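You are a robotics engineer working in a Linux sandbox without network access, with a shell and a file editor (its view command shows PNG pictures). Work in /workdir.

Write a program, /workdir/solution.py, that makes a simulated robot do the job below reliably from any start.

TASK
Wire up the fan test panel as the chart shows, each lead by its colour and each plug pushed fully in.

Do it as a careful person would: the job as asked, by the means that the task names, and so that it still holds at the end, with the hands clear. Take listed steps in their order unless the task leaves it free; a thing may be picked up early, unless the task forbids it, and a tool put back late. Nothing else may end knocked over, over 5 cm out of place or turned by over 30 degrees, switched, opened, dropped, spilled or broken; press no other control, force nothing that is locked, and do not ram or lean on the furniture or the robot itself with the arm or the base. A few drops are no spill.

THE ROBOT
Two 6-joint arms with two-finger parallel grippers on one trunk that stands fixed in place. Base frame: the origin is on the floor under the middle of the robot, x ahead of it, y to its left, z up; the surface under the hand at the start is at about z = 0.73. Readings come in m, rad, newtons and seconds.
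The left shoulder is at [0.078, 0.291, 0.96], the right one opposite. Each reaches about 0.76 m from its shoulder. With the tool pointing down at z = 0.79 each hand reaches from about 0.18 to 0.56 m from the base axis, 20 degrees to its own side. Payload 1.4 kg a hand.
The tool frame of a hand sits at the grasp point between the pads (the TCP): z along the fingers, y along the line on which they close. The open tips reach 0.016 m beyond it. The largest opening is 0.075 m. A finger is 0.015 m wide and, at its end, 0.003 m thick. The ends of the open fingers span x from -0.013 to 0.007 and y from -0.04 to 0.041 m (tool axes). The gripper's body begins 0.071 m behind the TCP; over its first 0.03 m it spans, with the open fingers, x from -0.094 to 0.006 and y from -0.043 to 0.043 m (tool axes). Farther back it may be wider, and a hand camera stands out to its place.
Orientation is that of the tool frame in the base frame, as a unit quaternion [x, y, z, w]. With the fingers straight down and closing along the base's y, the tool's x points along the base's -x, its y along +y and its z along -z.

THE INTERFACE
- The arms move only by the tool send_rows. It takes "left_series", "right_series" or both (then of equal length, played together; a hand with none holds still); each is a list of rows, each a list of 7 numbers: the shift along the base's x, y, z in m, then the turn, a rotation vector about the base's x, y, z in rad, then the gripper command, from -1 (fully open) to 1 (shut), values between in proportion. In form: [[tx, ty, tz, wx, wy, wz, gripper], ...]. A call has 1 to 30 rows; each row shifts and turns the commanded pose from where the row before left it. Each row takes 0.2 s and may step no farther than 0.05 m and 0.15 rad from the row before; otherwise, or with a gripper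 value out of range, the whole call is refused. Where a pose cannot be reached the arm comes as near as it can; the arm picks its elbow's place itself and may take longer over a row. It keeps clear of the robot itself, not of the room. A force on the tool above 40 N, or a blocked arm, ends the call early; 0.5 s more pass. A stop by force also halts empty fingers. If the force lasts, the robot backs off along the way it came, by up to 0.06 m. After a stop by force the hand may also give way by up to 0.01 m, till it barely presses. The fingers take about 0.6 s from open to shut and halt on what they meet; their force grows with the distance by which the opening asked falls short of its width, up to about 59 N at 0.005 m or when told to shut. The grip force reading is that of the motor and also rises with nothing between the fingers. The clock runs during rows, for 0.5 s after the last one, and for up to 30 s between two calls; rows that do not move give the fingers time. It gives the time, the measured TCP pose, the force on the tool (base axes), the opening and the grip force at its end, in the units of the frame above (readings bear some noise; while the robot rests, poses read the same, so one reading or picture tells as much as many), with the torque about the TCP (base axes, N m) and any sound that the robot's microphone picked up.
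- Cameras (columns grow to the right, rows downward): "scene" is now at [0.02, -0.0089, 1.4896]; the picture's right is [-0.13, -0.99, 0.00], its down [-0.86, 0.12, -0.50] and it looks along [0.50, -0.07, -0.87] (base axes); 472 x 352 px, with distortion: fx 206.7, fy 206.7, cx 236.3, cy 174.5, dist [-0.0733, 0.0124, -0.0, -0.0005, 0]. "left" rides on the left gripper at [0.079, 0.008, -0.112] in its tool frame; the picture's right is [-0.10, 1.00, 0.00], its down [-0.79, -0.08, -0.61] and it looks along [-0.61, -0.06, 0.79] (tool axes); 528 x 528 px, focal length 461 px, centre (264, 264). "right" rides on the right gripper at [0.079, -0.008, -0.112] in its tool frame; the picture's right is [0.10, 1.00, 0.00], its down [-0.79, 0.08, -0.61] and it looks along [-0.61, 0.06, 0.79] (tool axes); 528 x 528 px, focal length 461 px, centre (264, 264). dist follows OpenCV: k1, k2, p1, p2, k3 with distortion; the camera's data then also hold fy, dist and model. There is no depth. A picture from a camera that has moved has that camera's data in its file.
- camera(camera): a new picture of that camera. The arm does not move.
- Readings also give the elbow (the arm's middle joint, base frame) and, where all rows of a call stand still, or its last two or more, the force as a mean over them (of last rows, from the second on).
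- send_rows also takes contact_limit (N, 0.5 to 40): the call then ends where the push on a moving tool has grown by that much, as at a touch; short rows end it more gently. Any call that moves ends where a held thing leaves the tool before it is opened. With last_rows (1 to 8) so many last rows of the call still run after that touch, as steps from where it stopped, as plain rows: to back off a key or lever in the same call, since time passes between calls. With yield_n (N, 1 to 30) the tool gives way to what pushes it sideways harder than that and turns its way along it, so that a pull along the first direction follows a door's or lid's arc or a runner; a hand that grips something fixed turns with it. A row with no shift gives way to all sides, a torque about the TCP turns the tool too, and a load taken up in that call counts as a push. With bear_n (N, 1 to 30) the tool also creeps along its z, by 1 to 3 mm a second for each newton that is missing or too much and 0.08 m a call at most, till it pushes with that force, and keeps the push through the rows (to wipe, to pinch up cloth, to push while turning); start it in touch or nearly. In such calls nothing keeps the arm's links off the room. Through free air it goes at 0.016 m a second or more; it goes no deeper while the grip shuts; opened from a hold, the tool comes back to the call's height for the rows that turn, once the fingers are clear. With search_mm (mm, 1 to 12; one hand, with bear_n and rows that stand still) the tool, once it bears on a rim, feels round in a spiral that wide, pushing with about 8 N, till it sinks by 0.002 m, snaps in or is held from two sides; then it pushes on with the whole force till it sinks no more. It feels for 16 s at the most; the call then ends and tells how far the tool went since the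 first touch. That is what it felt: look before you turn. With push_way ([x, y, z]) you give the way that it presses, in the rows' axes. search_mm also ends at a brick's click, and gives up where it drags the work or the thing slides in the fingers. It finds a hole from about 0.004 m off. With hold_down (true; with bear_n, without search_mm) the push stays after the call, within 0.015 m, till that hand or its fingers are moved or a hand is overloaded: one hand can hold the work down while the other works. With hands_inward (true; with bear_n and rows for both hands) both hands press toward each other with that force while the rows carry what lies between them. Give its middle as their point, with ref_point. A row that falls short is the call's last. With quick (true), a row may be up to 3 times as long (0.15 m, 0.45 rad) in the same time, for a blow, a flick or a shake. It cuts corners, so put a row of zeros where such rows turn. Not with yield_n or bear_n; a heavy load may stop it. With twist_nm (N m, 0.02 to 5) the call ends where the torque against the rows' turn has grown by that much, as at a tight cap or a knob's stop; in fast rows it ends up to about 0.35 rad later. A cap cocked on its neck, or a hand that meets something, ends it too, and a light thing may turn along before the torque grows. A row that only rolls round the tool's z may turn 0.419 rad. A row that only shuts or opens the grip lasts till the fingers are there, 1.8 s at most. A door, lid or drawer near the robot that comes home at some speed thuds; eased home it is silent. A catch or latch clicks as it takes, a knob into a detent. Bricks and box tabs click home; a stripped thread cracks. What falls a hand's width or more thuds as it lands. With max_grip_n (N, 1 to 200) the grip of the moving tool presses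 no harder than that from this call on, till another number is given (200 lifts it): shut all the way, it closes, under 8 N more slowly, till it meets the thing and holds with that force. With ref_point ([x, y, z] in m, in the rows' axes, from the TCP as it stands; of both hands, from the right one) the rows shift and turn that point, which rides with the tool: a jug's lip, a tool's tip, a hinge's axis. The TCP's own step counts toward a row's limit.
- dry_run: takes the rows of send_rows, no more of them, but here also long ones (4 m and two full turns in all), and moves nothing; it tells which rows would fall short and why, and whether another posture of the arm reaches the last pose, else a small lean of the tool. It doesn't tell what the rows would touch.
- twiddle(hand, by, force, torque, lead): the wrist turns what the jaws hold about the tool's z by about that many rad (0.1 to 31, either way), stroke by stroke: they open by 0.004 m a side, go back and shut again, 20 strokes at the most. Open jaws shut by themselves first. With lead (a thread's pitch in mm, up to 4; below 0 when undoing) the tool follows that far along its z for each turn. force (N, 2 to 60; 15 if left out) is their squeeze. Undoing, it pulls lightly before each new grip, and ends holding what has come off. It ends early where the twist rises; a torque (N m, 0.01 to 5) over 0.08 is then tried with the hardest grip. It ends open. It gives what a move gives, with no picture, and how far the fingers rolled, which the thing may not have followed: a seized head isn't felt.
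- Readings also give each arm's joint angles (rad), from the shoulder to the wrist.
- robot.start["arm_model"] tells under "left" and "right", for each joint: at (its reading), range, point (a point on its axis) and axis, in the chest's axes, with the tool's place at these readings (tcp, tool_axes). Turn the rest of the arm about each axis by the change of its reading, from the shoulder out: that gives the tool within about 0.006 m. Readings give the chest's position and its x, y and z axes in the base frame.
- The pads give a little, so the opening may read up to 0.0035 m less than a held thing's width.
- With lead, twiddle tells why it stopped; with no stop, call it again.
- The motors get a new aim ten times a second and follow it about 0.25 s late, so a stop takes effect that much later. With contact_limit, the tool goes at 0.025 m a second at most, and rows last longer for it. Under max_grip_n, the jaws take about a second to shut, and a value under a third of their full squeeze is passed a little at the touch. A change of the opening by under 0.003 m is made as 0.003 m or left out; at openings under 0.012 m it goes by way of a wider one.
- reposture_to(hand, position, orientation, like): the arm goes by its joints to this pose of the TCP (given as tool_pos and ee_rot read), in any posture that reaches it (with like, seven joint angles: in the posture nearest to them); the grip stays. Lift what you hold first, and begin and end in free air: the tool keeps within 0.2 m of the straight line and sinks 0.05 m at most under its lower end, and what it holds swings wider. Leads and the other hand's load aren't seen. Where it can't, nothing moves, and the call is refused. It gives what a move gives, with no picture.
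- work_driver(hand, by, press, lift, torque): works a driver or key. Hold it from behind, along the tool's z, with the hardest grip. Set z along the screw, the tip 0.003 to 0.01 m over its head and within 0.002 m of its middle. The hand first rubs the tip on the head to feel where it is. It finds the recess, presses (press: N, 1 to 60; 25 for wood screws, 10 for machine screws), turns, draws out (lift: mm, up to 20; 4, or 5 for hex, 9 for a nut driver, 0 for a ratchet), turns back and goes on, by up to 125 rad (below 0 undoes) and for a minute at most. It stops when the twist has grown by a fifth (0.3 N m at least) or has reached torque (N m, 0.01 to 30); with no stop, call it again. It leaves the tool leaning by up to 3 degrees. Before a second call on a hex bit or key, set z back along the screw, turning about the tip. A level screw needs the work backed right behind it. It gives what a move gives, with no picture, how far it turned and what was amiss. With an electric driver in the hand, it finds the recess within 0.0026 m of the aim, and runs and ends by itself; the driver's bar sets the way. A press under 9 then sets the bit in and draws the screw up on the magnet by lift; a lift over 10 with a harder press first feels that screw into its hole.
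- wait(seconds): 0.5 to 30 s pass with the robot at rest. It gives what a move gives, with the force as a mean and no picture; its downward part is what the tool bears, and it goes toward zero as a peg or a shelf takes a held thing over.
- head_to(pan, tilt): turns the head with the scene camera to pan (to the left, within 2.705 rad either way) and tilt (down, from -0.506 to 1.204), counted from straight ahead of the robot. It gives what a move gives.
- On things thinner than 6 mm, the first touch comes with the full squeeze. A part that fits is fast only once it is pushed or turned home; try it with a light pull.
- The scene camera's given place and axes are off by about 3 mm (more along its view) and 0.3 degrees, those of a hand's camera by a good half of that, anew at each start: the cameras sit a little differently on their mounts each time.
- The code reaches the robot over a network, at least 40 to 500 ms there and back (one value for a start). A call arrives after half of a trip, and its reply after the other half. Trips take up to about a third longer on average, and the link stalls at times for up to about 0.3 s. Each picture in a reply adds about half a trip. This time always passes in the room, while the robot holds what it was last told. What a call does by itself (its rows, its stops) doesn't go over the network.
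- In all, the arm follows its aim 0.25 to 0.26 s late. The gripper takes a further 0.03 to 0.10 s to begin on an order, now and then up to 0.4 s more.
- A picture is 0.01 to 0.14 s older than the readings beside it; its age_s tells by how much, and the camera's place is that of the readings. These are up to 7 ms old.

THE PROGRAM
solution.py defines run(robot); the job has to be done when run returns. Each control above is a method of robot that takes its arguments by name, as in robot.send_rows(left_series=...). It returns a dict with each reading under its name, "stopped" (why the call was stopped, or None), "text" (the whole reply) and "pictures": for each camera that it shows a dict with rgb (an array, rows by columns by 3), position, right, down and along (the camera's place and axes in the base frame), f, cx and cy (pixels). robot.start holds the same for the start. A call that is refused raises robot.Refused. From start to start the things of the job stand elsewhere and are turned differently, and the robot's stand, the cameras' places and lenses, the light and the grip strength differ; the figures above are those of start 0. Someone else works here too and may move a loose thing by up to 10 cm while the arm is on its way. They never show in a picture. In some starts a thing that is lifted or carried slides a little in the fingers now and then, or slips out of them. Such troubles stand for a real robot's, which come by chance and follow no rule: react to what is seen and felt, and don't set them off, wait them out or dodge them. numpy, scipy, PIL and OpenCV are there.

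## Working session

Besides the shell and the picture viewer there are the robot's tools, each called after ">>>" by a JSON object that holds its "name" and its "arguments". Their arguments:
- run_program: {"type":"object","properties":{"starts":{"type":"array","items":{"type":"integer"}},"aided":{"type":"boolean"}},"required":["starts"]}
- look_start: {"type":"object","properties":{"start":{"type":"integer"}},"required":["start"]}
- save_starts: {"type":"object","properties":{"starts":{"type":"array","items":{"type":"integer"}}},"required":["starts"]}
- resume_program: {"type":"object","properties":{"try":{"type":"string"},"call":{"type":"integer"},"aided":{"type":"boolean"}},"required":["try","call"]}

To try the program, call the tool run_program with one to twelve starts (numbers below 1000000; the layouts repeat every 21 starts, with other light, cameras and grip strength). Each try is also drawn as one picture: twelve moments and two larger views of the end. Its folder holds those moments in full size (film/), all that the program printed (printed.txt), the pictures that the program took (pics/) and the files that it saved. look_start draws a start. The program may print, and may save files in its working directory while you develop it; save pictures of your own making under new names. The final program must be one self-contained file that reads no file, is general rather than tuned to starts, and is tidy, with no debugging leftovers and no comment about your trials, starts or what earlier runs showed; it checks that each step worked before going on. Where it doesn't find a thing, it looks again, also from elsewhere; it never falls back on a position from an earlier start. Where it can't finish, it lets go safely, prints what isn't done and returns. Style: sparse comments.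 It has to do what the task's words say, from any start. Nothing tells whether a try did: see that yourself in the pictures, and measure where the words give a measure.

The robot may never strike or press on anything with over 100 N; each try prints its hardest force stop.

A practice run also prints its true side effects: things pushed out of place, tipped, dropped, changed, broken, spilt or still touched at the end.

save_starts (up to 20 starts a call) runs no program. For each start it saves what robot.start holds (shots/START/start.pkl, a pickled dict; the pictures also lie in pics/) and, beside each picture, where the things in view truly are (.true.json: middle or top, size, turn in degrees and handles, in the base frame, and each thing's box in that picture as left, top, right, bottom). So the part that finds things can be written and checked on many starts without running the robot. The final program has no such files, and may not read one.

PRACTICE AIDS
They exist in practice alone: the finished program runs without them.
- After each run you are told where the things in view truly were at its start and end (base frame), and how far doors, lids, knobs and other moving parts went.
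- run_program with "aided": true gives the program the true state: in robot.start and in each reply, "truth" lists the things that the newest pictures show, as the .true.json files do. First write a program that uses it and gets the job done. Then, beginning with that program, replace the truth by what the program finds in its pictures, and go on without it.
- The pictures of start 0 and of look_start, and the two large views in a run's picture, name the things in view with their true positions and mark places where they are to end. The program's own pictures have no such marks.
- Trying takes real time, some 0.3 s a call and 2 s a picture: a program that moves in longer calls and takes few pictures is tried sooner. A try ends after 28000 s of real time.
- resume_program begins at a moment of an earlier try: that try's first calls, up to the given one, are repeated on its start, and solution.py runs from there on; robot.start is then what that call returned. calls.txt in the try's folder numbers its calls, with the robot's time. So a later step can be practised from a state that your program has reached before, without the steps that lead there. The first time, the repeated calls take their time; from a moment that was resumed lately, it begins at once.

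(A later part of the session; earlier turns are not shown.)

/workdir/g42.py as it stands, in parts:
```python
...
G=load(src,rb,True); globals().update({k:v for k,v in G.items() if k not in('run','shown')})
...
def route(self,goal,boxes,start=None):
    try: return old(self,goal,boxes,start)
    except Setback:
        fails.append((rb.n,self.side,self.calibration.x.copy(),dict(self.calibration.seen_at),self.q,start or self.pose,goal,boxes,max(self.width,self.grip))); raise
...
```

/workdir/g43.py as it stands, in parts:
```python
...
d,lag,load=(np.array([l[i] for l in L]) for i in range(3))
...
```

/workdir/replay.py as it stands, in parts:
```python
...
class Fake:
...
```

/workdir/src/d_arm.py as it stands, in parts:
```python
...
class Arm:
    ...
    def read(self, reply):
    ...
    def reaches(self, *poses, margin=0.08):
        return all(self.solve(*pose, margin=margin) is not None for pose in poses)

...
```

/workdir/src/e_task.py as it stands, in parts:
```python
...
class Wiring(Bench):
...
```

```bash
cd /workdir && cat src/b_panel.py; cat build.py; cat mkresume.py; cat replay.py; cat look.py; cat g42.py; cat g43.py; ls runs; free -m
```

```text
def locate_panel(view):
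    """Place and yaw of the panel in the base frame from a head picture, and how well they fit."""
    step = 0.002
    xs, ys = np.arange(0.3, 0.85, step), np.arange(-0.8, 0.8, step)
    grid = np.stack(np.broadcast_arrays(xs[:, None], ys[None], TABLE_Z + SOCKET_Z), -1)
    light = np.log(view.warp(grid, view.grey) + 5)
    spots = np.clip(gaussian_filter(light, (1.5, 6)) - gaussian_filter(light, 1.5), -0.12, 0.12)
    smooth = gaussian_filter(light, (2, 4))

    def shifted(image, dx, dy):
        return np.roll(image, (-round(dx / step), -round(dy / step)), (0, 1))

    dots = spots - (shifted(spots, 0, 0.02) + shifted(spots, 0, -0.02)) / 2
    rims = sum(np.clip(shifted(smooth, a, 0) - shifted(smooth, b, 0), -0.3, 0.3)
               for a, b in ((0.05, 0.028), (-0.014, -0.032)))
    cue, best = dots + 0.1 * rims, (-1,)
    for yaw in np.radians(np.arange(-12, 12.1)):
        score = sum(shifted(cue, -y * np.sin(yaw), y * np.cos(yaw)) for y in SOCKET_Y) / len(SOCKET_Y)
        i, j = np.unravel_index(score.argmax(), score.shape)
        if score[i, j] > best[0]:
            best = score[i, j], np.array([xs[i], ys[j], TABLE_Z]), yaw
    return best


def log_colour(ratio):
    """Two chroma axes and the lightness of colours given as log ratios to their ground."""
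    r, g, b = np.moveaxis(ratio, -1, 0)
    return np.stack([r - g, (r + g) / 2 - b, (r + g + b) / 3], -1)


def read_chart(view):
    """The lead colour for each socket, from the row of dots on the chart behind the panel, or None."""
    step = 0.002
    ys, zs = np.arange(-0.65, 0.65, step), np.arange(0.1, 0.55, step)
    flat = cv2.GaussianBlur(view.warp(on_face(ys[None], zs[:, None]) + 0.25 * X, view.rgb), (0, 0), 1)
    paper = cv2.morphologyEx(flat, cv2.MORPH_CLOSE, np.ones((5, 17)))
    colour = log_colour(np.log((flat + 8) / (paper + 8)))
    ink = np.minimum(np.linalg.norm(colour[..., :2], axis=-1), 1.0).astype(np.float32)
    spots = np.pad(ink - np.maximum(np.roll(ink, 8, 1), np.roll(ink, -8, 1)), 200)
    best = (-1,)
    for scale, slope in itertools.product(np.arange(0.7, 1.0, 0.01), np.arange(-0.2, 0.201, 0.02)):
        offsets = np.round(np.outer(SOCKET_Y * scale / step, [slope, 1])).astype(int)
        score = sum(spots[200 + i:200 + i + len(zs), 200 + j:200 + j + len(ys)] for i, j in offsets)
        if score.max() > best[0]:
            best = score.max(), offsets + np.unravel_index(score.argmax(), score.shape)
    rows, columns = np.clip(best[1], 2, np.array(ink.shape) - 3).T
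    around = np.array([colour[rows + i, columns + j] for i in (-1, 0, 1) for j in (-1, 0, 1)])
    a, b, light = np.median(around, 0).T
    chroma, hue = np.hypot(a, b), np.arctan2(b, a)
    costs = [abs(wrap(hue - np.radians(own))) + 3 * np.maximum(0.4 - chroma, 0) for own in HUES.values()]
    costs += [2 * np.maximum(chroma - 0.15, 0) + np.maximum(sign * (light + middle), 0) * 2
              for sign, middle in ((1, 0.7), (-1, 0.35))]
    costs = np.repeat(costs, 2, 0).T
    sockets, slots = linear_sum_assignment(costs ** 2)
    note('chart', best[0], costs[sockets, slots], np.degrees(hue).round(), chroma, light)
    return [COLOURS[k // 2] for k in slots] if costs[sockets, slots].max() < 0.6 else None


def match_sockets(view):
    """Pairs dark discs with sockets when the camera's pose is still far off."""
    ys, zs = np.arange(-0.42, 0.42, 0.001), np.arange(-0.04, 0.12, 0.001)
    flat = view.sample(on_face(ys[None], zs[:, None]))
    seen = cv2.erode(np.isfinite(flat).astype(np.uint8), np.ones((19, 19)))[11:-11, 11:-11] > 0
    flat = np.log(np.nan_to_num(flat, nan=1) + 5).astype(np.float32)
    r = np.hypot(*np.mgrid[-11:12, -11:12])
    ring, area = np.clip(r - 7, 0, 1).astype(np.float32), (r < 11.5).astype(np.float32)
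    fit = np.nan_to_num(cv2.matchTemplate(flat, ring, cv2.TM_CCOEFF_NORMED, mask=area), posinf=0, neginf=0)
    kernel = ring * area / (ring * area).sum() - (1 - ring) / (1 - ring).sum()
    fit[~seen | (cv2.filter2D(flat, -1, kernel)[11:-11, 11:-11] < 0.25)] = 0
    rows, columns = np.nonzero((fit == maximum_filter(fit, 15)) & (fit > 0.72))
    discs = ys[columns + 11] + 1j * (zs[rows + 11] - SOCKET_Z)
    options = {}
    for (i, j), (a, b) in itertools.product(itertools.combinations(range(len(discs)), 2),
                                            itertools.permutations(range(len(NAMES)), 2)):
        scale, offset = (SOCKET_Y[a] - SOCKET_Y[b]) / (discs[i] - discs[j]), abs(SOCKET_Y[a] - discs[i])
        if abs(abs(scale) - 1) > 0.18 or abs(np.angle(scale)) > 0.22 or offset > 0.08:
            continue
        mapped = (discs - discs[i]) * scale + SOCKET_Y[a]
        apart = abs(mapped[:, None] - SOCKET_Y)
        near = apart.min(1) < 0.004
        score = near.sum() - (~near & (abs(mapped.imag) < 0.004)).sum() - offset / 0.08
        key = tuple(np.nonzero(near)[0]), tuple(apart.argmin(1)[near])
        options[key] = max(score, options.get(key, -9))
    if not options:
        return None
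    found, sockets = max(options, key=options.get)
    pairs = dict(zip(found, sockets))
    rivals = [s for key, s in options.items() if any(pairs.get(i, k) != k for i, k in zip(*key))]
    if len(found) < 4 or options[found, sockets] - max(rivals, default=-9) < 0.6:
        return None
    discs = discs[list(found)]
    return on_face(SOCKET_Y[list(sockets)], SOCKET_Z), view.project(on_face(discs.real, discs.imag + SOCKET_Z))


def peak(profiles, k):
    """Sub-sample place of the extreme at index k of each row."""
    i = np.arange(len(k))
    a, b, c = profiles[i, k - 1], profiles[i, k], profiles[i, k + 1]
    bend = a - 2 * b + c
    return k + np.clip((a - c) / np.where(abs(bend) > 1e-9, 2 * bend, np.inf), -1, 1)


def empty_sockets(view, span):
    """The sockets that show as a full dark disc, with the pixel of its middle."""
    angles = np.linspace(0, 2 * np.pi, 32, endpoint=False)
    radii = np.arange(SOCKET_R - 0.0025, SOCKET_R + span + 0.002, 0.0002)
    basis, found = np.c_[np.cos(angles), np.sin(angles), np.ones(32)], {}
    for k, y in enumerate(SOCKET_Y):
        rays = view.sample(on_face(y + np.outer(basis[:, 0], radii), SOCKET_Z + np.outer(basis[:, 1], radii)))
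        good = np.isfinite(rays).all(1) & (rays[:, -1] > 1.3 * rays[:, 0])
        if good.sum() < 25:
            continue
        slope = gaussian_filter1d(np.nan_to_num(rays), 2, axis=1, order=1, mode='nearest')
        rim = radii[0] + 0.0002 * peak(slope, slope[:, 1:-1].argmax(1) + 1)
        for limit in (0.0012, 0.0006, 0.0004):
            circle = np.linalg.lstsq(basis[good], rim[good], rcond=None)[0]
            good &= abs(basis @ circle - rim) < limit
        if good.sum() >= 25 and abs(circle[2] - SOCKET_R) < 0.0006:
            found[k] = view.project(on_face(y + circle[0], SOCKET_Z + circle[1]))
    return found


def frame_lines(view, span):
    """Points of the printed frames, the pixels where they show and the normals there."""
    marks = []
    for a, b in GROUPS:
        left, right = SOCKET_Y[a] + FRAME_SIDE, SOCKET_Y[b] - FRAME_SIDE
        marks += [(0, y, z, 0, 0, 1) for y in np.arange(right + 0.006, left - 0.004, 0.008)
                  for z in (FRAME_TOP, FRAME_BOTTOM)]
        marks += [(0, y, z, 0, 1, 0) for z in np.arange(FRAME_BOTTOM + 0.006, FRAME_TOP - 0.004, 0.008)
                  for y in (left, right)]
    marks = np.array(marks)
    marks = marks[np.isfinite(view.sample(marks[:, :3]))]
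    points, normals = marks[:, :3], marks[:, 3:]
    along, offsets = np.cross(normals, X), np.arange(-span - 0.0018, span + 0.0019, 0.0002)
    profiles = view.sample(points[:, None, None] + normals[:, None, None] * offsets[:, None, None]
                           + along[:, None, None] * np.linspace(-0.003, 0.003, 7)[:, None]).mean(2)
    light = np.log(gaussian_filter1d(np.nan_to_num(profiles), 1.5, axis=1) + 5)
    depth = np.minimum(light[:, :-16], light[:, 16:]) - light[:, 8:-8]
    k, i = depth[:, 1:-1].argmax(1) + 9, np.arange(len(points))
    good = np.isfinite(profiles).all(1) & (depth[i, k - 8] > 0.08)
    for _ in range(2):
        k = k + np.argmin([light[i, k - 1], light[i, k], light[i, k + 1]], 0) - 1
    shown = points + normals * (offsets[0] + 0.0002 * peak(light, k))[:, None]
    uv = view.project(shown)
    tangent = unit(view.project(shown + along * 0.001) - uv)
    return points[good], uv[good], (tangent[:, ::-1] * [-1, 1])[good]


class Lettering:
    """The panel's print, learnt from early pictures; it still shows when the sockets are taken."""
    STEP = 0.0005

    def __init__(self):
        self.ys = np.arange(-0.35, 0.35, self.STEP)
        self.zs = np.arange(-0.01, 0.11, self.STEP)
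        self.ink = np.zeros((len(self.zs), len(self.ys)), np.float32)
        self.quality = np.zeros_like(self.ink)

    def flatten(self, view):
        grid = on_face(self.ys[None], self.zs[:, None])
        seen = view.warp(grid, view.free) > 0.99
        light = np.log(view.warp(grid, view.grey) + 5)
        light[~seen] = np.median(light[seen]) if seen.any() else 0
        paper = cv2.morphologyEx(cv2.GaussianBlur(light, (0, 0), 1), cv2.MORPH_CLOSE, np.ones((15, 15)))
        return np.clip(paper - light, -0.1, 0.8), seen

    def learn(self, view):
        ink, seen = self.flatten(view)
        distance = np.linalg.norm(on_face(self.ys, 0.065) - view.p, axis=1)
        quality = (cv2.erode(seen.astype(np.uint8), np.ones((9, 9))) * (-view.p[0] / distance ** 2)).astype(np.float32)
        better = quality > self.quality
        self.ink[better], self.quality[better] = ink[better], quality[better]

    def match(self, view, span):
        """Points of the print and the pixels where they show."""
        ink, seen = self.flatten(view)
        reach, half, points, shown = round(span / self.STEP) + 1, 13, [], []
        for z, y in itertools.product((0.0585, 0.076), np.arange(-0.325, 0.326, 0.01)):
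            i, j = round((z - self.zs[0]) / self.STEP), round((y - self.ys[0]) / self.STEP)
            patch = np.s_[i - half:i + half + 1, j - half:j + half + 1]
            if not seen[patch].all() or not self.quality[patch].all():
                continue
            if (self.ink[patch] > 0.3).mean() < 0.15 or j < half + reach or j + half + reach >= len(self.ys):
                continue
            window = ink[i - half - reach:i + half + reach + 1, j - half - reach:j + half + reach + 1]
            fit = cv2.matchTemplate(window, self.ink[patch], cv2.TM_CCOEFF_NORMED)
            a, b = np.unravel_index(fit.argmax(), fit.shape)
            if fit[a, b] > 0.8 and 0 < a < 2 * reach and 0 < b < 2 * reach:
                dz, dy = peak(np.array([fit[:, b], fit[a]]), np.array([a, b])) - reach
                points.append([0, self.ys[j], self.zs[i]])
                shown.append([0, self.ys[j] + dy * self.STEP, self.zs[i] + dz * self.STEP])
        return np.reshape(points, (-1, 3)), view.project(np.reshape(shown, (-1, 3)))


def register(view, prior, lettering):
    """Corrects a hand view's pose by the panel's face. Gives the shift and its covariance, or None."""
    start = view.p, view.R, view.tool

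    def solve(points, pixels, noise, lines):
        view.p, view.R, view.tool = start
        allowed = np.r_[points, lines[0]]

        def residuals(shift):
            p, R = view.moved(shift)
            local = (allowed - p) @ R
            uv = local[:, :2] / local[:, 2:] * view.f + view.centre
            return np.r_[(uv[:len(points)] - pixels).ravel(), ((uv[len(points):] - lines[1]) * lines[2]).sum(1)]

        noise = np.r_[np.repeat(noise, 2), np.full(len(lines[0]), 0.35)]
        shift, cov, weights = robust_fit(residuals, noise, prior, steps=10)
        view.move(shift)
        return shift, cov, weights

    def give_up():
        view.p, view.R, view.tool = start

    if np.sqrt(np.trace(prior[3:, 3:])) > 0.03:
        pairs = match_sockets(view)
        if pairs is None:
            return None
        solve(*pairs, np.full(len(pairs[0]), 1.5), (np.zeros((0, 3)), np.zeros((0, 2)), np.zeros((0, 2))))
    for span in (0.006, 0.002, 0.001):
        discs, (letters, shown) = empty_sockets(view, min(span, 0.003)), lettering.match(view, span)
        lines = frame_lines(view, min(span, 0.004))
        if len(lines[0]) + 4 * len(discs) + 2 * len(letters) < 16:
            return give_up()
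        points = np.r_[on_face(SOCKET_Y[list(discs)], SOCKET_Z), letters]
        pixels = np.r_[np.reshape(list(discs.values()), (-1, 2)), shown]
        shift, cov, weights = solve(points, pixels, np.r_[[0.15] * len(discs), [0.4] * len(letters)], lines)
    if (weights > 0.5).mean() < 0.7 or shift @ np.linalg.solve(prior, shift) > 250:
        return give_up()
    view.registered, view.empty = True, set(discs)
    return shift, cov


def locate_fingers(shots, mount):
    """Where a hand camera truly sits on its gripper, from the fingers' outlines."""
    position, R = mount
    stations = np.concatenate([np.linspace(FINGER[2], FINGER[3], 14)[1:-1], np.linspace(FINGER[4], FINGER[5], 6)[1:-1],
                               [(FINGER[3] + FINGER[4]) / 2] * 5])
    ahead = np.repeat([FINGER[3] - FINGER[2], FINGER[5] - FINGER[4], FINGER[4] - FINGER[3]], [12, 4, 5], 0)
    shifts = np.stack(np.meshgrid(*[np.arange(-0.005, 0.0051, 0.00025)] * 3), -1).reshape(-1, 3)
    local = shifts @ R
    shifts = shifts[abs(local[:, 2]) < 0.004]
    score = -(shifts ** 2).sum(1) / 0.0015 ** 2 * 0.02
    for picture, width in shots:
        view = View(picture, position, R)
        light = gaussian_filter(np.log(view.grey + 10), 1.0)
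        slope = np.stack(np.gradient(light)[::-1], -1)
        for sign in (-1, 1):
            use = np.r_[np.ones(12), np.full(4, width > 0.03), np.ones(5)] > 0
            points = ((stations + Y * width / 2) * [1, sign, 1])[use]
            tangent = unit(view.project(points + (ahead * [1, sign, 1])[use] * 0.01) - view.project(points))
            outward = tangent[:, ::-1] * [1, -1] * -sign
            uv = np.round(view.project(points - shifts[:, None])).astype(int)
            score += np.clip((slope[uv[..., 1], uv[..., 0]] * outward).sum(-1), -0.05, 0.2).sum(1)
    weight = np.exp((score - score.max()) / 0.2)
    return position + weight @ shifts / weight.sum(), R


import sys,glob,re
def source(extra=()):
    return '\n\n'.join(open(f).read().strip('\n')+'\n' for f in sorted(glob.glob('/workdir/src/*.py'))+list(extra))
if __name__=='__main__':
    if sys.argv[1:]==['final']:
        s=''.join(l for l in source().splitlines(True) if not re.match(r'\s*(note|show)\(',l) and not l.rstrip().endswith('# dev'))
    else:
        s=source(sys.argv[1:])+open('/workdir/harness.py').read()
    compile(s,'solution.py','exec'); open('/workdir/solution.py','w').write(s); print(len(s.splitlines()),'lines')
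"""python3 mkresume.py RUN:CALL[,RUN:CALL...] extra.py -> solution.py with the job's state at those calls built in"""
from replay import *
import base64,zlib,copy
def plain(o):
    if type(o).__name__ in('Plug','Lettering'): return ('obj',type(o).__name__,plain(o.__dict__))
    if isinstance(o,dict): return {k:plain(v) for k,v in o.items()}
    if isinstance(o,(list,tuple)): return type(o)(plain(v) for v in o)
    return copy.deepcopy(o)
def state(name,N):
    cache=f'/workdir/v/state_{name}_{N}.pkl'
    if os.path.exists(cache): return pickle.load(open(cache,'rb'))
    d='/workdir/runs/'+name; rb=Fake(d,N); G=load(open(d+'/solution.py').read().split('import pickle as _pickle')[0],rb,True); out={}; jobs=[]
    init=G['Bench'].__init__
    def new(self,r): init(self,r); jobs.append(self)
    G['Bench'].__init__=new
    def hook(fn):
        old=getattr(G['Arm'],fn)
        def f(self,*a,**k):
            r=old(self,*a,**k)
            if rb.n==N:
                j=jobs[0]; skip=('robot','chain','chains','calibration','arms')
                out.update(job=plain({k:v for k,v in j.__dict__.items() if k not in skip}),cal=plain({k:v for k,v in j.calibration.__dict__.items() if k not in skip}),
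                           arms=[plain({k:v for k,v in a.__dict__.items() if k not in skip}) for a in j.arms],model=rb.start['arm_model'],chest=rb.start['chest position'])
            return r
        setattr(G['Arm'],fn,f)
    hook('send'); hook('look')
    try: G['run'](rb)
    except End: pass
    out['key']=np.r_[rb.log[N-1][2]['left_tool_pos'],rb.log[N-1][2]['right_tool_pos']]
    pickle.dump(out,open(cache,'wb')); return out
RESTORE='''
import base64 as _b, zlib as _z, pickle as _p
def restore(robot):
    def live(o):
        if isinstance(o, tuple) and len(o) == 3 and isinstance(o[0], str) and o[0] == 'obj':
            x = object.__new__(globals()[o[1]]); x.__dict__.update(live(o[2])); return x
        if isinstance(o, dict): return {k: live(v) for k, v in o.items()}
        if isinstance(o, (list, tuple)): return type(o)(live(v) for v in o)
        return o
    key = np.r_[robot.start['left_tool_pos'], robot.start['right_tool_pos']]
    s = min(_p.loads(_z.decompress(_b.b64decode(_STATES))), key=lambda s: norm(s['key'] - key)); print('state off by', norm(s['key'] - key))
    robot.start['arm_model'], robot.start['chest position'] = s['model'], s['chest']
    job = Wiring(robot); job.__dict__.update(live(s['job'])); job.calibration.__dict__.update(live(s['cal']))
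    for arm, own in zip(job.arms, s['arms']): arm.__dict__.update(live(own))
    return job
'''
if __name__=='__main__':
    states=[state(a.split(':')[0],int(a.split(':')[1])) for a in sys.argv[1].split(',')]
    open('/workdir/v/restore.py','w').write('_STATES = %r\n'%base64.b64encode(zlib.compress(pickle.dumps(states))).decode()+RESTORE)
    s=build.source(['/workdir/v/restore.py',sys.argv[2]])+open('/workdir/harness.py').read(); compile(s,'s','exec'); open('/workdir/solution.py','w').write(s); print(len(s))
import pickle,glob,sys,os,build,numpy as np,cv2
np.set_printoptions(suppress=True,linewidth=200,precision=2)
class End(BaseException): pass
class Fake:
    class Refused(Exception): pass
    def __init__(s,d,upto=10**9):
        s.start,s.log=pickle.load(open(d+'/log.pkl','rb')); s.n=0; s.upto=upto
        files={c:[f for f in sorted(glob.glob(f'{d}/pics/*_{c}.png'),key=lambda f:int(os.path.basename(f).split('_')[0])) if not os.path.basename(f).startswith('000_')] for c in ('left','right','scene')}
        for name,k,r in s.log:
            if isinstance(r,dict):
                for c,p in r['pictures'].items(): p['file']=files[c].pop(0)
    def __getattr__(s,name):
        def call(**k):
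            if s.n>=min(len(s.log),s.upto) or s.log[s.n][0]!=name: print('replay ends at',s.n,name); raise End
            r=s.log[s.n][2]; s.n+=1
            if isinstance(r,str): raise s.Refused(r)
            return {**r,'pictures':{c:{**p,'rgb':cv2.imread(p['file'])[...,::-1].copy()} for c,p in r['pictures'].items()}}
        return call
def fmt(*a): return ' '.join(np.array2string(np.asarray(x),precision=2,suppress_small=True,max_line_width=200) if isinstance(x,np.ndarray) else '%.3f'%x if isinstance(x,float) else str(x) for x in a)
def load(src,robot,quiet=False):
    G={'shown':[]}
    exec(compile(src,'sol','exec'),G)
    G['note']=(lambda *a:None) if quiet else lambda *a:print('#%d'%robot.n,fmt(*a))
    def show(view,*plugs,tag=''):
        G['shown'].append((robot.n,view,[p for p in plugs if p is not None],tag,(view.p,view.R)))
    G['show']=show
    return G
def render(G,item,crop=None,scale=2):
    n,v,plugs,tag,(v.p,v.R)=item
    hand=v.dist is None; H,W=v.grey.shape
    im=v.rgb[...,::-1].astype(np.uint8); im=cv2.resize(im[::-1,::-1] if hand else im,None,fx=scale,fy=scale,interpolation=cv2.INTER_CUBIC)
    px=lambda u:tuple(np.round((((np.array([W,H])-.5-u) if hand else u+.5)*scale-.5)).clip(-9999,9999).astype(int).tolist())
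    for pl in plugs:
        pts,_=G['plug_outline'](v,pl)
        for u in v.project(pl.points(pts)): cv2.circle(im,px(u),0 if scale<3 else 1,(255,0,255),-1)
        cv2.circle(im,px(v.project(pl.shoulder+pl.way*.014)),2,(255,255,0),-1)
    for k in range(14): cv2.drawMarker(im,px(v.project(G['socket'](k))),(0,255,0),0,5)
    if crop: im=im[crop[1]*scale:crop[3]*scale,crop[0]*scale:crop[2]*scale].copy()
    cv2.putText(im,f'#{n} {tag}'+('' if v.registered or not hand else ' UNREG'),(5,18),0,.6,(0,255,255),2)
    return im
def sheet(ims,cols,out='/workdir/v/a.png'):
    h,w=max(i.shape[0] for i in ims),max(i.shape[1] for i in ims)
    ims=[np.pad(i,((0,h-i.shape[0]),(0,w-i.shape[1]),(0,0))) for i in ims]
    while len(ims)%cols: ims.append(np.zeros_like(ims[0]))
    cv2.imwrite(out,np.vstack([np.hstack(ims[i:i+cols]) for i in range(0,len(ims),cols)]))
def replay(d,upto=10**9,own=False,extra=(),quiet=False):
    rb=Fake(d,upto)
    src=open(d+'/solution.py').read().split('import pickle as _pickle')[0] if own else build.source(extra)
    G=load(src,rb,quiet)
    try: G['run'](rb)
    except End: pass
    return G,rb
from replay import *
G=load(build.source(),None,quiet=True); globals().update({k:v for k,v in G.items() if k not in('run','shown')})
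class Run:
    def __init__(s,name):
        s.d='/workdir/runs/'+name; s.rb=Fake(s.d); s.shown=pickle.load(open(s.d+'/shown.pkl','rb'))
    def view(s,e):
        n,c=e['id']; pic=dict(s.rb.log[n-1][2]['pictures'][c]); pic['rgb']=cv2.imread(pic['file'])[...,::-1]
        v=View(pic,e['p'],e['R']); v.tool=e['tool']; v.registered=e['reg']
        if e['width'] is not None: v.mask_fingers(e['width'])
        return v
    def plugs(s,e): return [Plug(*p) for p in e['plugs']]
    def truth(s,e): return s.rb.log[e['id'][0]-1][2].get('truth')
    def at(s,n): return [e for e in s.shown if e['id'][0]==n][-1]
    def pics(s,lo=0,hi=10**9,tag=None):
        last={}
        for e in s.shown:
            if lo<=e['id'][0]<=hi and (tag is None or any(e['tag'].startswith(t) for t in tag.split(','))): last[e['id']]=e
        return list(last.values())
    def draw(s,e,crop=None,scale=1,plugs=None,v=None):
        v=v or s.view(e)
        if v.dist is not None: crop,scale=(70,135,400,285),max(2,scale)
        return render(G,(e['id'][0],v,s.plugs(e) if plugs is None else plugs,s.d.split('start')[-1]+' '+e['tag'],(v.p,v.R)),crop or (0,130,528,528),scale)
if __name__=='__main__':
    r=Run(sys.argv[1]); es=r.pics(int(sys.argv[2]),int(sys.argv[3]),sys.argv[4] if len(sys.argv)>4 else None)
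    ims=[r.draw(e) for e in es[:16]]; ims=[cv2.resize(i,(528,int(528*i.shape[0]/i.shape[1]))) for i in ims]; sheet(ims,4 if len(ims)>9 else 3); print(len(es))
from replay import *
import sys
d='runs/'+sys.argv[1]
rb=Fake(d); src=open(d+'/solution.py').read().split('import pickle as _pickle')[0]
G=load(src,rb,True); globals().update({k:v for k,v in G.items() if k not in('run','shown')})
old=Arm.route; fails=[]; lags=[]
def route(self,goal,boxes,start=None):
    try: return old(self,goal,boxes,start)
    except Setback:
        fails.append((rb.n,self.side,self.calibration.x.copy(),dict(self.calibration.seen_at),self.q,start or self.pose,goal,boxes,max(self.width,self.grip))); raise
Arm.route=route
om=Arm.move
def move(self,*poses,**k):
    qs=[self.q]+[self.solve(*p,margin=0.0) for p in poses]
    om(self,*poses,**k)
    if all(q is not None for q in qs): lags.append((qs[-1]-qs[-2],self.lag,self.chain.load(self.q),self.pose[0][2],self.held is not None))
Arm.move=move
try: G['run'](rb)
except End: pass
pickle.dump((rb.start['arm_model'],rb.start['chest position'],fails,lags),open(f'v/fails_{sys.argv[1]}.pkl','wb')); print(len(fails),len(lags))
from look import *
L=[l for n in('011_start2','011_start4') for l in pickle.load(open(f'v/fails_{n}.pkl','rb'))[3] if l[3]>.035]
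d,lag,load=(np.array([l[i] for l in L]) for i in range(3))
for j in range(6):
    m=(abs(d[:,j])>.02)&(abs(lag[:,j])<.04); s=np.sign(d[m,j]); w=abs(load[m,j])
    A=np.c_[s,s*w,np.ones(m.sum()),w]; x=np.linalg.lstsq(A,lag[m,j]*1000,rcond=None)[0]
    A2=A[:,:2]; x2=np.linalg.lstsq(A2,lag[m,j]*1000,rcond=None)[0]
    print(j,m.sum(),'load',np.percentile(w,[5,50,95]),x,'rms',np.std(lag[m,j]*1000-A@x).round(1),x2,np.std(lag[m,j]*1000-A2@x2).round(1),'old',np.sqrt(np.mean((lag[m,j]*1000-s*STICTION[j]*1000)**2)).round(1))
002_start1
003_start0
004_start0
004_start10
004_start2
005_start10
005_start2
006_start0
006_start10
006_start2
007_start10
007_start2
008_start0
008_start10
008_start2
008_start3
008_start4
008_start5
009_start0
010_start2
010_start4
011_start2
011_start4
012_start4
013_start2
013_start4
               total        used        free      shared  buff/cache   available
Mem:            3984         327        3566          13         311        3657
Swap:              0           0           0
```

```bash
cd /workdir && cat harness.py && python3 - <<'E'
s=open('replay.py').read()
s=s.replace("def load(src,robot,quiet=False):","def load(src,robot,quiet=False,keep=False):").replace("        G['shown'].append(","        if keep: G['shown'].append(")
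open('replay.py','w').write(s)
E
(time python3 g42.py 011_start2) > v/o1.txt 2>&1 &
(time python3 g42.py 011_start4) > v/o2.txt 2>&1; wait; cat v/o1.txt v/o2.txt; python3 g43.py
```

```text
import pickle as _pickle, traceback as _tb
_notes, _run = [], run
def note(*a):
    _notes.append(' '.join(np.array2string(np.asarray(x), precision=2, suppress_small=True, max_line_width=200) if isinstance(x, np.ndarray) else '%.3f' % x if isinstance(x, float) else str(x) for x in a))
_shown, _count = [], [0]
def show(view, *plugs, tag=''):
    _shown.append(dict(n=_count[0], id=view.id, p=view.p, R=view.R, tool=view.tool, width=getattr(view, 'width', None), reg=view.registered, tag=tag,
                       plugs=[(p.colour, p.shoulder, p.way, p.score) for p in plugs if p is not None]))
_init, _mask = View.__init__, View.mask_fingers
def _tagged(self, picture, *a):
    _init(self, picture, *a); self.id = picture.get('id')
def _masked(self, width):
    _mask(self, width); self.width = width
View.__init__, View.mask_fingers = _tagged, _masked
class _Recorder:
    def __init__(s, robot): s.robot, s.start, s.Refused, s.log = robot, robot.start, robot.Refused, []
    def __getattr__(s, name):
        def call(**k):
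            try: r = getattr(s.robot, name)(**k)
            except s.Refused as e:
                s.log.append((name, k, str(e))); note('#%d %s REFUSED %s' % (len(s.log), name, e)); raise
            _count[0] = len(s.log) + 1
            for c, p in r.get('pictures', {}).items(): p['id'] = (_count[0], c)
            s.log.append((name, k, {**r, 'pictures': {c: {a: b for a, b in p.items() if a != 'rgb'} for c, p in r.get('pictures', {}).items()}}))
            note('   #%d %s t=%s %s' % (len(s.log), name, r.get('time'), r.get('stopped') or ''))
            return r
        return call
def run(robot):
    rec = _Recorder(robot)
    try: _run(rec)
    except Exception: print(_tb.format_exc()); note(_tb.format_exc())
    _pickle.dump((robot.start, rec.log), open('log.pkl', 'wb'))
    _pickle.dump(_shown, open('shown.pkl', 'wb'))
    open('notes.txt', 'w').write('\n'.join(_notes) + '\n')
Not done: A
30 223

real	1m49.596s
user	1m46.605s
sys	0m2.180s
Not done: N, 1
81 182

real	1m45.452s
user	1m42.696s
sys	0m1.996s
0 122 load [0. 0. 0.] [ 2.76  0.   -0.16  0.  ] rms 5.9 [2.78 0.  ] 5.9 old 6.3
1 259 load [ 4.62  8.66 11.37] [-7.53  2.48 10.78 -1.11] rms 9.4 [-13.85   3.11] 9.6 old 11.7
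2 308 load [3.79 4.78 5.32] [-3.52  2.13 26.65 -7.39] rms 11.1 [-20.16   6.64] 12.0 old 13.7
3 238 load [0.13 0.53 1.01] [ 2.19  6.21  6.86 -6.19] rms 10.7 [4.7  4.02] 11.0 old 11.5
4 100 load [0.   0.01 0.07] [-0.1  85.08 -9.9  81.05] rms 8.4 [  0.07 134.15] 9.2 old 12.0
5 121 load [0. 0. 0.] [     6.25 -40993.24     -1.69 -22905.15] rms 6.4 [    5.98 -6760.64] 6.4 old 6.7
```

```bash
cd /workdir && cat > g43.py <<'E'
from look import *
for n in('011_start2','011_start4'):
    L=[l for l in pickle.load(open(f'v/fails_{n}.pkl','rb'))[3] if l[3]>.035 and not l[4]]
    d,lag,load=(np.array([l[i] for l in L]) for i in range(3))
    print(n,len(L))
    for j in range(6):
        m=(abs(d[:,j])>.03); s=np.sign(d[m,j]); w=abs(load[m,j])
        print(j,m.sum(),'pos',np.percentile(lag[m,j][s>0]*1000,[5,25,50,75,95]).round(0),'neg',np.percentile(lag[m,j][s<0]*1000,[5,25,50,75,95]).round(0))
E
python3 g43.py; grep -n -m40 'lag' runs/011_start2/notes.txt | cut -c1-200 | tail -25
```

```text
011_start2 119
0 64 pos [-3.  1.  3.  5.  8.] neg [-12.  -9.  -3.   0.   7.]
1 114 pos [-4. 11. 15. 22. 29.] neg [-27. -19. -13.   0.  13.]
2 102 pos [-17.  -9.   1.  10.  17.] neg [-36. -25. -14.  -7.   3.]
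3 108 pos [-7.  4.  9. 14. 28.] neg [-19.  -9.  -6.   0.  15.]
4 49 pos [-23.  -8.  -6.   2.   9.] neg [-19. -11.  -8.  -5.   2.]
5 63 pos [-1.  2.  5.  7. 11.] neg [-16. -10.  -8.  -3.   7.]
011_start4 108
0 58 pos [-6. -1.  3.  5. 11.] neg [-11.  -5.  -3.   0.  10.]
1 99 pos [ 5. 12. 18. 22. 32.] neg [-22. -17. -11.   2.  22.]
2 96 pos [-32. -13.   0.   8.  17.] neg [-47. -33. -19. -10.  -3.]
3 98 pos [-5.  3.  8. 15. 32.] neg [-25. -10.  -4.   6.  29.]
4 48 pos [-32. -14.  -7.  -1.   6.] neg [-27. -14.  -9.  -7.  -2.]
5 57 pos [-8. -0.  2.  8. 13.] neg [-18. -14.  -9.  -3.   4.]
99:      right at [ -45.75 -196.16   52.79] lag [  0.88  15.59  -5.83  28.01 -10.84   1.13] F [-3.9 -1.4  0.2] w 11.500 
102:      right at [ -45.79 -194.88   52.98] lag [ 1.34 18.44 -4.04 25.87 -9.2   1.18] F [-4.5 -0.7  0.3] w 11.500 
105:      right at [ -45.68 -194.82   52.73] lag [ 1.22 21.12 -4.47 27.73 -9.13  1.16] F [-4.1 -0.2  1.4] w 11.500 
108:      right at [ -43.47 -194.45   51.37] lag [ 3.12 14.4  -3.76 42.15 -5.08  3.14] F [-1.6  1.   1.1] w 11.500 
111:      right at [ -54.1  -194.94   48.42] lag [ -5.45  12.55 -11.32   1.99  -1.54  -3.62] F [-5.8 -1.7  0.5] w 11.500 
118:      right at [ -52.59 -197.18   48.54] lag [ -3.38 -15.3  -10.46   4.41   7.11  -4.62] F [-0.1  0.5 -4.1] w 11.500 
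121:      right at [ -52.17 -197.28   50.79] lag [ -2.97 -16.92  -8.48  -1.4    7.01  -4.6 ] F [ 0.6  0.9 -2.4] w 11.500 
124:      right at [ -45.71 -196.92   56.35] lag [ -0.93 -10.48  -6.62  19.4    4.6   -3.49] F [-4.8 -1.6 -2.3] w 11.500 
131:      right at [ -46.27 -196.1    57.21] lag [ 0.26 18.63 -6.64 18.39 -9.24 -3.56] F [-7.9 -1.8  2.8] w 11.500 
134:      right at [ -46.23 -195.04   54.05] lag [ 0.54 17.58 -4.34 22.77 -9.7  -3.51] F [-5.8 -1.2  1.7] w 11.500 
137:      right at [ -45.47 -194.7    52.84] lag [ 0.92 13.63  0.64 22.23 -7.83 -3.46] F [-6.  -0.4  1.2] w 11.500 
140:      right at [ -45.02 -194.15   52.73] lag [ 1.82 12.8   0.66 25.43 -2.39 -1.58] F [-4.7 -0.7 -0.6] w 11.500 
143:      right at [ -53.55 -195.45   48.8 ] lag [ -4.33  15.1  -17.41  11.68  -1.2   -2.38] F [-7.9 -0.9  2.3] w 11.500 
150:      right at [ -44.42 -194.93   52.37] lag [-2.71 12.18 -7.7  36.47 -4.45 -2.31] F [-5.2 -1.   0.2] w 11.900 
157:      right at [ -44.8  -194.89   52.07] lag [-2.58 18.43 -8.66 37.12 -4.47 -2.32] F [-2.9 -0.3  0.8] w 11.900 
160:      right at [ -43.83 -194.53   51.29] lag [-2.79 19.37 -5.49 39.62 -4.41 -3.32] F [-2.7 -0.4  0.5] w 11.900 
163:      right at [ -43.39 -194.55   51.13] lag [-2.39 22.12 -5.15 41.88 -4.54 -3.3 ] F [-3.3 -0.2  1.4] w 11.900 
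166:      right at [ -38.93 -194.43   50.81] lag [ 1.69 14.21  0.03 59.19  0.49 -3.31] F [0.8 2.3 0.1] w 11.900 
169:      right at [ -34.36 -194.59   51.5 ] lag [  4.1   -1.05 -10.08  37.6    6.9    1.39] F [ 0.4 -0.6 -3. ] w 11.900 
172:      right at [ -32.39 -193.57   51.75] lag [-1.85 -1.3   2.34  6.69  4.85 -2.02] F [-5.4 -1.7 -1.8] w 11.900 snap
176:      right at [ -32.62 -193.5    51.8 ] lag [ 1.    0.55 -0.66 -0.36  1.65  0.1 ] F [-1.1 -0.4 -0.7] w 23.800 
178:      right at [ -52.26 -194.67   93.59] lag [  6.07 -22.45  -1.65   1.37   6.67   6.87] F [ 3.  -0.3 -3. ] w 23.800 
180:      right at [-267.54 -303.77  167.69] lag [ 2.26  0.62  5.56 -2.3  -4.97 -4.47] F [3.5 1.2 0.6] w 74.500 
185:      right at [-287.89 -477.06  297.86] lag [ 7.21  0.23 -1.66  0.58 -7.07  4.22] F [-1.5  4.2 -3.9] w 74.500 
214:      left at [-167.74  247.32  164.93] lag [ 3.39 10.75 -5.93 -1.87  3.19  2.66] F [-0.9  1.1 -0.5] w 74.900 
```

```bash
cd /workdir && cat > g44.py <<'E'
from look import *
import time
class RB:
    pass
for n in('011_start2','011_start4'):
    model,chest,fails,_=pickle.load(open(f'v/fails_{n}.pkl','rb'))
    rb=RB(); rb.start=Fake('runs/'+n).start
    job=Wiring(rb); seen=set(); ok=0
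    for num,side,x,seen_at,q,start,goal,boxes,width in fails:
        key=(side,tuple(np.round(start[0],2)),tuple(np.round(goal[0],2)))
        if key in seen: continue
        seen.add(key)
        arm=job.arms[side=='right']; job.calibration.x=x; job.calibration.seen_at=seen_at; arm.q=q; arm.width=arm.grip=width
        t=time.time()
        try: r=arm.route(goal,boxes,start); res=len(r)
        except Setback: res='FAIL'
        yaw=lambda R:np.degrees(np.arctan2(-R[1,0],-R[0,0])).round()
        print(n,num,side,start[0]*1000,yaw(start[1]),goal[0]*1000,yaw(goal[1]),res,'%.2fs'%(time.time()-t),arm.reaches(start,margin=0),arm.reaches(goal,margin=0))
E
python3 g44.py
```

```text
011_start2 64 right [-287.89 -477.06  297.86] -5.0 [-223.   51.  165.] -0.0 3 0.16s True True
011_start2 64 right [-287.89 -477.06  297.86] -5.0 [-264.   74.  165.] -0.0 3 0.16s True True
011_start2 445 right [-220.93   95.03   91.74] -0.0 [-286.36 -474.14  293.16] -5.0 3 0.11s True True
011_start2 612 right [-221.61   51.32  169.82] 0.0 [-286.78 -474.49  293.59] -5.0 3 0.23s True True
011_start2 614 right [-186.73   86.96  162.54] 0.0 [-286.84 -474.58  293.62] -5.0 3 0.25s True True
011_start2 616 right [-190.5   112.46  149.6 ] 1.0 [-286.84 -474.58  293.63] -5.0 3 0.25s True True
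011_start4 105 right [-195.67   56.63  164.68] 25.0 [-283.85 -524.85  292.25] -1.0 3 0.15s True True
011_start4 107 right [-193.64   57.36  164.89] 24.0 [-283.82 -524.88  292.24] -1.0 3 0.26s True True
011_start4 109 right [-193.43   57.88  165.18] 24.0 [-283.79 -524.94  292.24] -1.0 3 0.26s True True
011_start4 113 right [-192.24   58.88  165.08] 24.0 [-283.75 -525.01  292.22] -1.0 3 0.30s True True
011_start4 145 left [-285.33  422.23  296.47] -4.0 [-227.82 -156.01  165.  ] -0.0 3 0.16s True True
011_start4 379 left [-283.54  420.87  294.67] -4.0 [-139.59 -265.59   82.  ] -46.0 3 0.21s True True
011_start4 395 right [-204.92  -38.83   92.91] -0.0 [-285.42 -525.2   293.44] -1.0 3 0.13s True True
011_start4 579 right [-217.36   32.18   87.55] -1.0 [-285.44 -524.78  293.27] -1.0 3 0.12s True True
011_start4 586 left [-284.6   422.3   290.58] -4.0 [-225.   60.  165.] -0.0 3 0.09s True True
011_start4 586 left [-284.6   422.3   290.58] -4.0 [-197.  -79.  165.] -0.0 3 0.19s True True
```

```bash
cd /workdir && grep -l search_mm *.py src_v1/*.py runs/*/solution.py | head -20; grep -h -B2 -A3 'search' runs/00[4-7]_start2/printed.txt | cut -c1-300 | head -40; cat g40.py; cat g34.py
```

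```text
from truthlib import *
import re
for n in sys.argv[1:]:
    r=Run(n); L=open(r.d+'/notes.txt').read().split('\n'); o=origin(r)
    call=None
    for i,l in enumerate(L):
        m=re.match(r'\s+#(\d+) send_rows',l)
        if m: prev,call=call,int(m[1])
        if l.startswith('PLAN'): name=l.split()[2]; k_=NAMES.index(name)
        if l.startswith('test'):
            n_,k,rep=r.rb.log[call-1]; side=list(k)[0][:-7]; tp=np.array(rep[side+'_tool_pos'])
            def tr(rep):
                pl=[t for t in rep.get('truth',[]) if 'plug' in t['name']]; t=min(pl,key=lambda t:norm(t['centre']-tp-[.02,0,-.01]))
                if norm(t['centre']-tp-[.02,0,-.01])>.025: return None
                c=(np.array(t['centre'])-o-socket(k_))*1000; tilt=t['tilt']-90; yaw=(t['yaw']+180)%180-90
                return 'tip(%3.0f %4.1f %4.1f) t%+d y%+d'%(c[0]+28,c[1]+28*np.radians(yaw),c[2]+28*np.radians(tilt),tilt,yaw)
            if tr(rep): print(n[-7:],call,side[0],'%4s'%name,tr(r.rb.log[prev-1][2]),'->',tr(rep),'|',l[5:])
from truthlib import *
import re
for n in sys.argv[1:] or R8:
    r=Run(n); L=open(r.d+'/notes.txt').read().split('\n'); o=origin(r)
    call=None; out=[]; lastf=99
    for i,l in enumerate(L):
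        m=re.match(r'\s+#(\d+) send_rows',l)
        if m: prev,call=call,int(m[1])
        if re.match(r'seat \d+ ',l):
            f=int(l.split()[1]); n_,k,rep=r.rb.log[call-1]; side=list(k)[0][:-7]; tp=np.array(rep[side+'_tool_pos'])
            def tr(rep):
                pl=[t for t in rep.get('truth',[]) if 'plug' in t['name']]; t=min(pl,key=lambda t:norm(t['centre']-tp-[.02,0,-.01]))
                return None if norm(t['centre']-tp-[.02,0,-.01])>.025 else '%d/%+d/%+d'%(round((t['centre'][0]-o[0])*1000+28),t['tilt']-90,(t['yaw']+180)%180-90)
            if f<lastf or snapped:
                if out: print(*out)
                out=[n[-7:],call,side[0],'y%.2f'%tp[1],tr(r.rb.log[prev-1][2]),'|']; snapped=False
            lastf=f
            out.append(f"{f}:{tr(rep)}{'*' if 'snap' in l else ''}{'S' if rep['stopped'] else ''} z{float(l.split('[')[1].split(']')[0].split()[2]):.1f}")
            snapped=snapped or 'snap' in l
    print(*out)
```

```bash
cd /workdir && python3 g40.py 011_start2 011_start4 | cut -c1-220 | head -90
```

```text
_start2 29 r  RUN tip(  1 -1.0  1.5) t+3 y+0 -> tip(  5  0.0  0.5) t+3 y+0 | touched 1.729 tip [ 5.05  0.75 -0.74] 
_start2 38 r  RUN tip(  1  0.0  1.5) t+3 y+0 -> tip(  3  0.0  0.5) t+3 y+0 | touched 0.184 tip [2.46 1.03 0.36] 
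_start2 48 r  RUN tip(  1 -1.0  1.0) t+2 y+0 -> tip(  2  0.0  1.0) t+2 y+0 | touched 0.630 tip [1.09 1.36 1.28] 
_start2 56 r  RUN tip(  3  0.0  0.5) t+3 y+0 -> tip(  8  0.0  0.5) t+3 y+0 | touched 2.704 tip [7.28 0.62 0.2 ] 
_start2 79 l   IN tip(  3  0.0 -0.0) t+2 y+0 -> tip(  8  0.0  0.5) t+3 y+0 | touched 1.727 tip [6.17 0.29 0.98] 
_start2 97 l    L tip(  2  0.0  1.0) t+2 y+0 -> tip(  2  0.0  1.0) t+2 y+0 | touched 2.475 tip [1.5  0.11 0.98] 
_start2 102 l    L tip(  3  0.0 -0.0) t+2 y+0 -> tip(  8  0.0  0.0) t-2 y+0 | touched 1.410 tip [6.16 0.75 3.85] 
_start2 123 l    1 tip(  3  0.0 -0.0) t+2 y+0 -> tip(  8  0.0  0.5) t+3 y+0 | touched 2.057 tip [ 7.03 -0.54  1.64] 
_start2 144 l  LOW tip(  2  0.0 -0.0) t+2 y+0 -> tip(  5  0.0 -0.0) t+2 y+0 | touched 0.310 tip [ 3.02 -0.19 -0.02] 
_start2 152 l  LOW tip(  2  0.0  0.5) t+1 y+0 -> tip(  6  0.0  0.5) t+1 y+0 | touched 1.153 tip [5.29 0.31 1.46] 
_start2 176 l    2 tip(  2  0.5  1.0) t+2 y-1 -> tip(  9 -0.5  0.5) t+1 y-1 | touched 0.395 tip [ 6.25 -2.6   2.67] 
_start2 198 l  MID tip(  1  0.0  2.0) t+2 y+0 -> tip(  1  1.0  1.0) t+2 y+0 | touched -1.775 tip [-1.31  0.42  2.34] 
_start2 209 l  MID tip(  1  0.0  3.5) t+1 y+0 -> tip(  1 -1.5  3.5) t+1 y-1 | touched -1.350 tip [-0.4  -1.58  4.45] 
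_start2 220 l  MID tip(  1 -2.0  9.0) t+2 y+0 -> tip(  1  0.0  8.0) t+2 y+0 | touched 1.520 tip [ 1.59 -0.12  7.56] 
_start2 231 l  MID tip(  1 -1.0  4.0) t+0 y+0 -> tip(  1 -1.0  4.0) t+0 y+0 | touched 0.214 tip [ 0.28 -2.16  4.83] 
_start2 241 l  MID tip( -0  3.0  1.5) t+1 y+0 -> tip(  1  2.0  2.5) t+1 y+0 | touched 0.337 tip [0.69 1.71 2.16] 
_start2 252 l  MID tip(  1  0.0  2.5) t+1 y+0 -> tip(  1  0.0  2.5) t+1 y+0 | touched 0.466 tip [ 0.45 -0.44  3.69] 
_start2 275 l  MID tip(  1  1.0  4.0) t+0 y+0 -> tip(  1  2.0  4.0) t+0 y+0 | touched 3.504 tip [3.7  1.6  5.09] 
_start2 285 l  MID tip(  1  0.0  1.5) t-1 y+0 -> tip(  2  1.0  0.5) t-1 y+0 | touched 1.958 tip [ 2.09 -0.24  1.94] 
_start2 294 l  MID tip(  1 -0.5  4.5) t-1 y-1 -> tip(  1 -1.5  4.5) t-1 y-1 | touched -0.051 tip [ 0.04 -1.77  5.87] 
_start2 305 l  MID tip( -0  0.5 -2.5) t-1 y-1 -> tip(  4  0.0  0.0) t+0 y+0 | touched 0.136 tip [ 3.43 -1.24  1.21] 
_start2 315 l  MID tip(  1  0.5  1.0) t+0 y-1 -> tip(  2 -0.5  0.0) t+0 y-1 | touched 1.680 tip [ 2.71 -0.13  0.73] 
_start2 324 l  MID tip(  1 -3.5  7.0) t+0 y-1 -> tip(  1 -2.5  6.5) t-1 y-1 | touched 0.073 tip [ 0.22 -2.83  7.28] 
_start2 349 l  MID tip(  1  2.0  3.0) t+0 y+0 -> tip(  1  2.0  3.0) t+0 y+0 | touched 4.720 tip [5.11 2.27 2.99] 
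_start2 360 l  MID tip( -0  0.0  1.5) t-1 y+0 -> tip(  1 -0.5  1.5) t-1 y-1 | touched 2.219 tip [ 2.95 -1.28  2.45] 
_start2 371 l  MID tip(  1  1.0  4.0) t+0 y+0 -> tip(  1  0.0  4.5) t-1 y+0 | touched 1.270 tip [ 1.08 -0.56  5.44] 
_start2 381 l  MID tip(  2 -0.5 -1.0) t+0 y-1 -> tip(  4  0.0  0.0) t+0 y+0 | touched 1.807 tip [ 3.21 -1.6   0.84] 
_start2 392 l  MID tip(  1  1.0  2.0) t+0 y+0 -> tip(  2  0.5  1.0) t+0 y-1 | touched -0.265 tip [1.14 0.02 2.07] 
_start2 403 l  MID tip(  2 -0.5  0.0) t+0 y-1 -> tip(  8  0.0  0.5) t+1 y+0 | touched 1.581 tip [ 5.9  -3.11  0.74] 
_start2 645 r    B tip(  1  0.0  1.5) t+3 y+0 -> tip(  2  0.0  1.5) t+3 y+0 | touched 2.277 tip [2.51 0.09 0.11] 
_start2 656 r    B tip(  3  0.0 -0.0) t+2 y+0 -> tip(  9  0.0  0.0) t-2 y+0 | touched 2.150 tip [7.89 0.51 3.53] 
_start2 691 l    3 tip(  1  0.0  2.5) t+3 y+0 -> tip(  1 -1.0  2.5) t+3 y+0 | touched -0.468 tip [-0.47 -1.75  2.68] 
_start2 702 l    3 tip(  1  0.0  2.5) t+3 y+0 -> tip(  1  0.0  2.0) t+2 y+0 | touched 0.657 tip [ 0.67 -0.14  1.85] 
_start2 713 l    3 tip(  1  0.0  4.0) t+2 y+0 -> tip(  1 -1.0  4.0) t+2 y+0 | touched 0.453 tip [ 0.59 -1.41  3.98] 
_start2 724 l    3 tip( -0  0.0 -1.0) t+2 y+0 -> tip(  5  0.0  0.5) t+3 y+0 | touched -0.359 tip [ 4.26 -1.52  0.13] 
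_start2 765 r HIGH tip(  3  0.0 -0.0) t+2 y+0 -> tip(  8  0.0  0.5) t+3 y+0 | touched 3.603 tip [7.65 0.7  0.2 ] 
_start4 29 r  RUN tip(  1 -1.5  1.5) t+3 y-1 -> tip(  5  0.0 -0.0) t+2 y+0 | touched 1.764 tip [5.35 0.38 1.07] 
_start4 62 r    B tip(  2  0.5  0.5) t+3 y+1 -> tip(  5  0.5 -0.5) t+3 y+1 | touched 1.939 tip [4.66 0.33 0.68] 
_start4 73 r    B tip(  2  0.0 -0.0) t+2 y+0 -> tip(  5  0.0 -0.0) t+2 y+0 | touched 0.984 tip [3.51 0.58 1.1 ] 
_start4 80 r    B tip(  1 -1.0  1.5) t+1 y+0 -> tip(  1 -0.5  1.5) t+1 y+1 | touched -0.642 tip [-0.62  0.28  2.01] 
_start4 91 r    B tip(  3  0.0 -0.0) t+2 y+0 -> tip(  8  0.0  0.5) t+3 y+0 | touched 2.334 tip [7.06 0.8  1.28] 
_start4 130 r  LOW tip(  2  0.0  1.0) t+2 y+0 -> tip(  4  0.0  0.5) t+1 y+0 | touched -0.509 tip [1.26 2.51 1.85] 
_start4 141 r  LOW tip(  2  0.0  0.5) t+1 y+0 -> tip(  9 -0.5  0.0) t+0 y-1 | touched 2.158 tip [7.94 0.74 3.92] 
_start4 175 l    2 tip(  2  0.0  0.5) t+3 y+0 -> tip(  4 -0.5 -0.5) t+1 y-1 | touched 0.843 tip [2.2  1.2  1.38] 
_start4 183 l    2 tip(  3  0.0 -0.0) t+2 y+0 -> tip(  4 -0.5  0.5) t+1 y-1 | touched 0.766 tip [1.66 0.59 1.71] 
_start4 191 l    2 tip(  3  0.0  0.0) t+0 y+0 -> tip(  4  0.0  0.0) t+0 y+0 | touched 0.653 tip [2.13 0.73 2.37] 
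_start4 202 l    2 tip(  3  0.0  0.5) t+1 y+0 -> tip(  9  0.0 -0.5) t+1 y+0 | touched 0.966 tip [6.8  0.16 1.8 ] 
_start4 224 l  MID tip(  2  0.5 -0.0) t+2 y+1 -> tip(  9  0.5 -0.5) t+1 y+1 | touched 1.307 tip [ 7.6  -0.44  2.59] 
_start4 242 l    L tip(  3  0.0 -0.0) t+2 y+0 -> tip(  9  0.5  0.0) t-2 y+1 | touched 2.272 tip [7.59 2.44 4.93] 
_start4 287 l   IN tip(  2 -0.5  0.5) t+1 y-1 -> tip(  7  0.0 -0.0) t+2 y+0 | touched 3.103 tip [7.48 0.42 1.82] 
_start4 503 l    3 tip(  2  0.5 -0.5) t+3 y+1 -> tip(  9  0.5 -0.0) t+2 y+1 | touched 1.358 tip [ 7.93 -0.79  2.87] 
_start4 544 l HIGH tip(  1  1.0  3.5) t+3 y+2 -> tip(  1  2.0  3.5) t+3 y+2 | touched 2.410 tip [2.17 3.24 4.75] 
_start4 555 l HIGH tip(  1 -0.5  2.5) t+3 y+1 -> tip(  8 -0.5 -0.0) t+2 y+1 | touched -0.896 tip [6.   0.43 2.5 ] 
```

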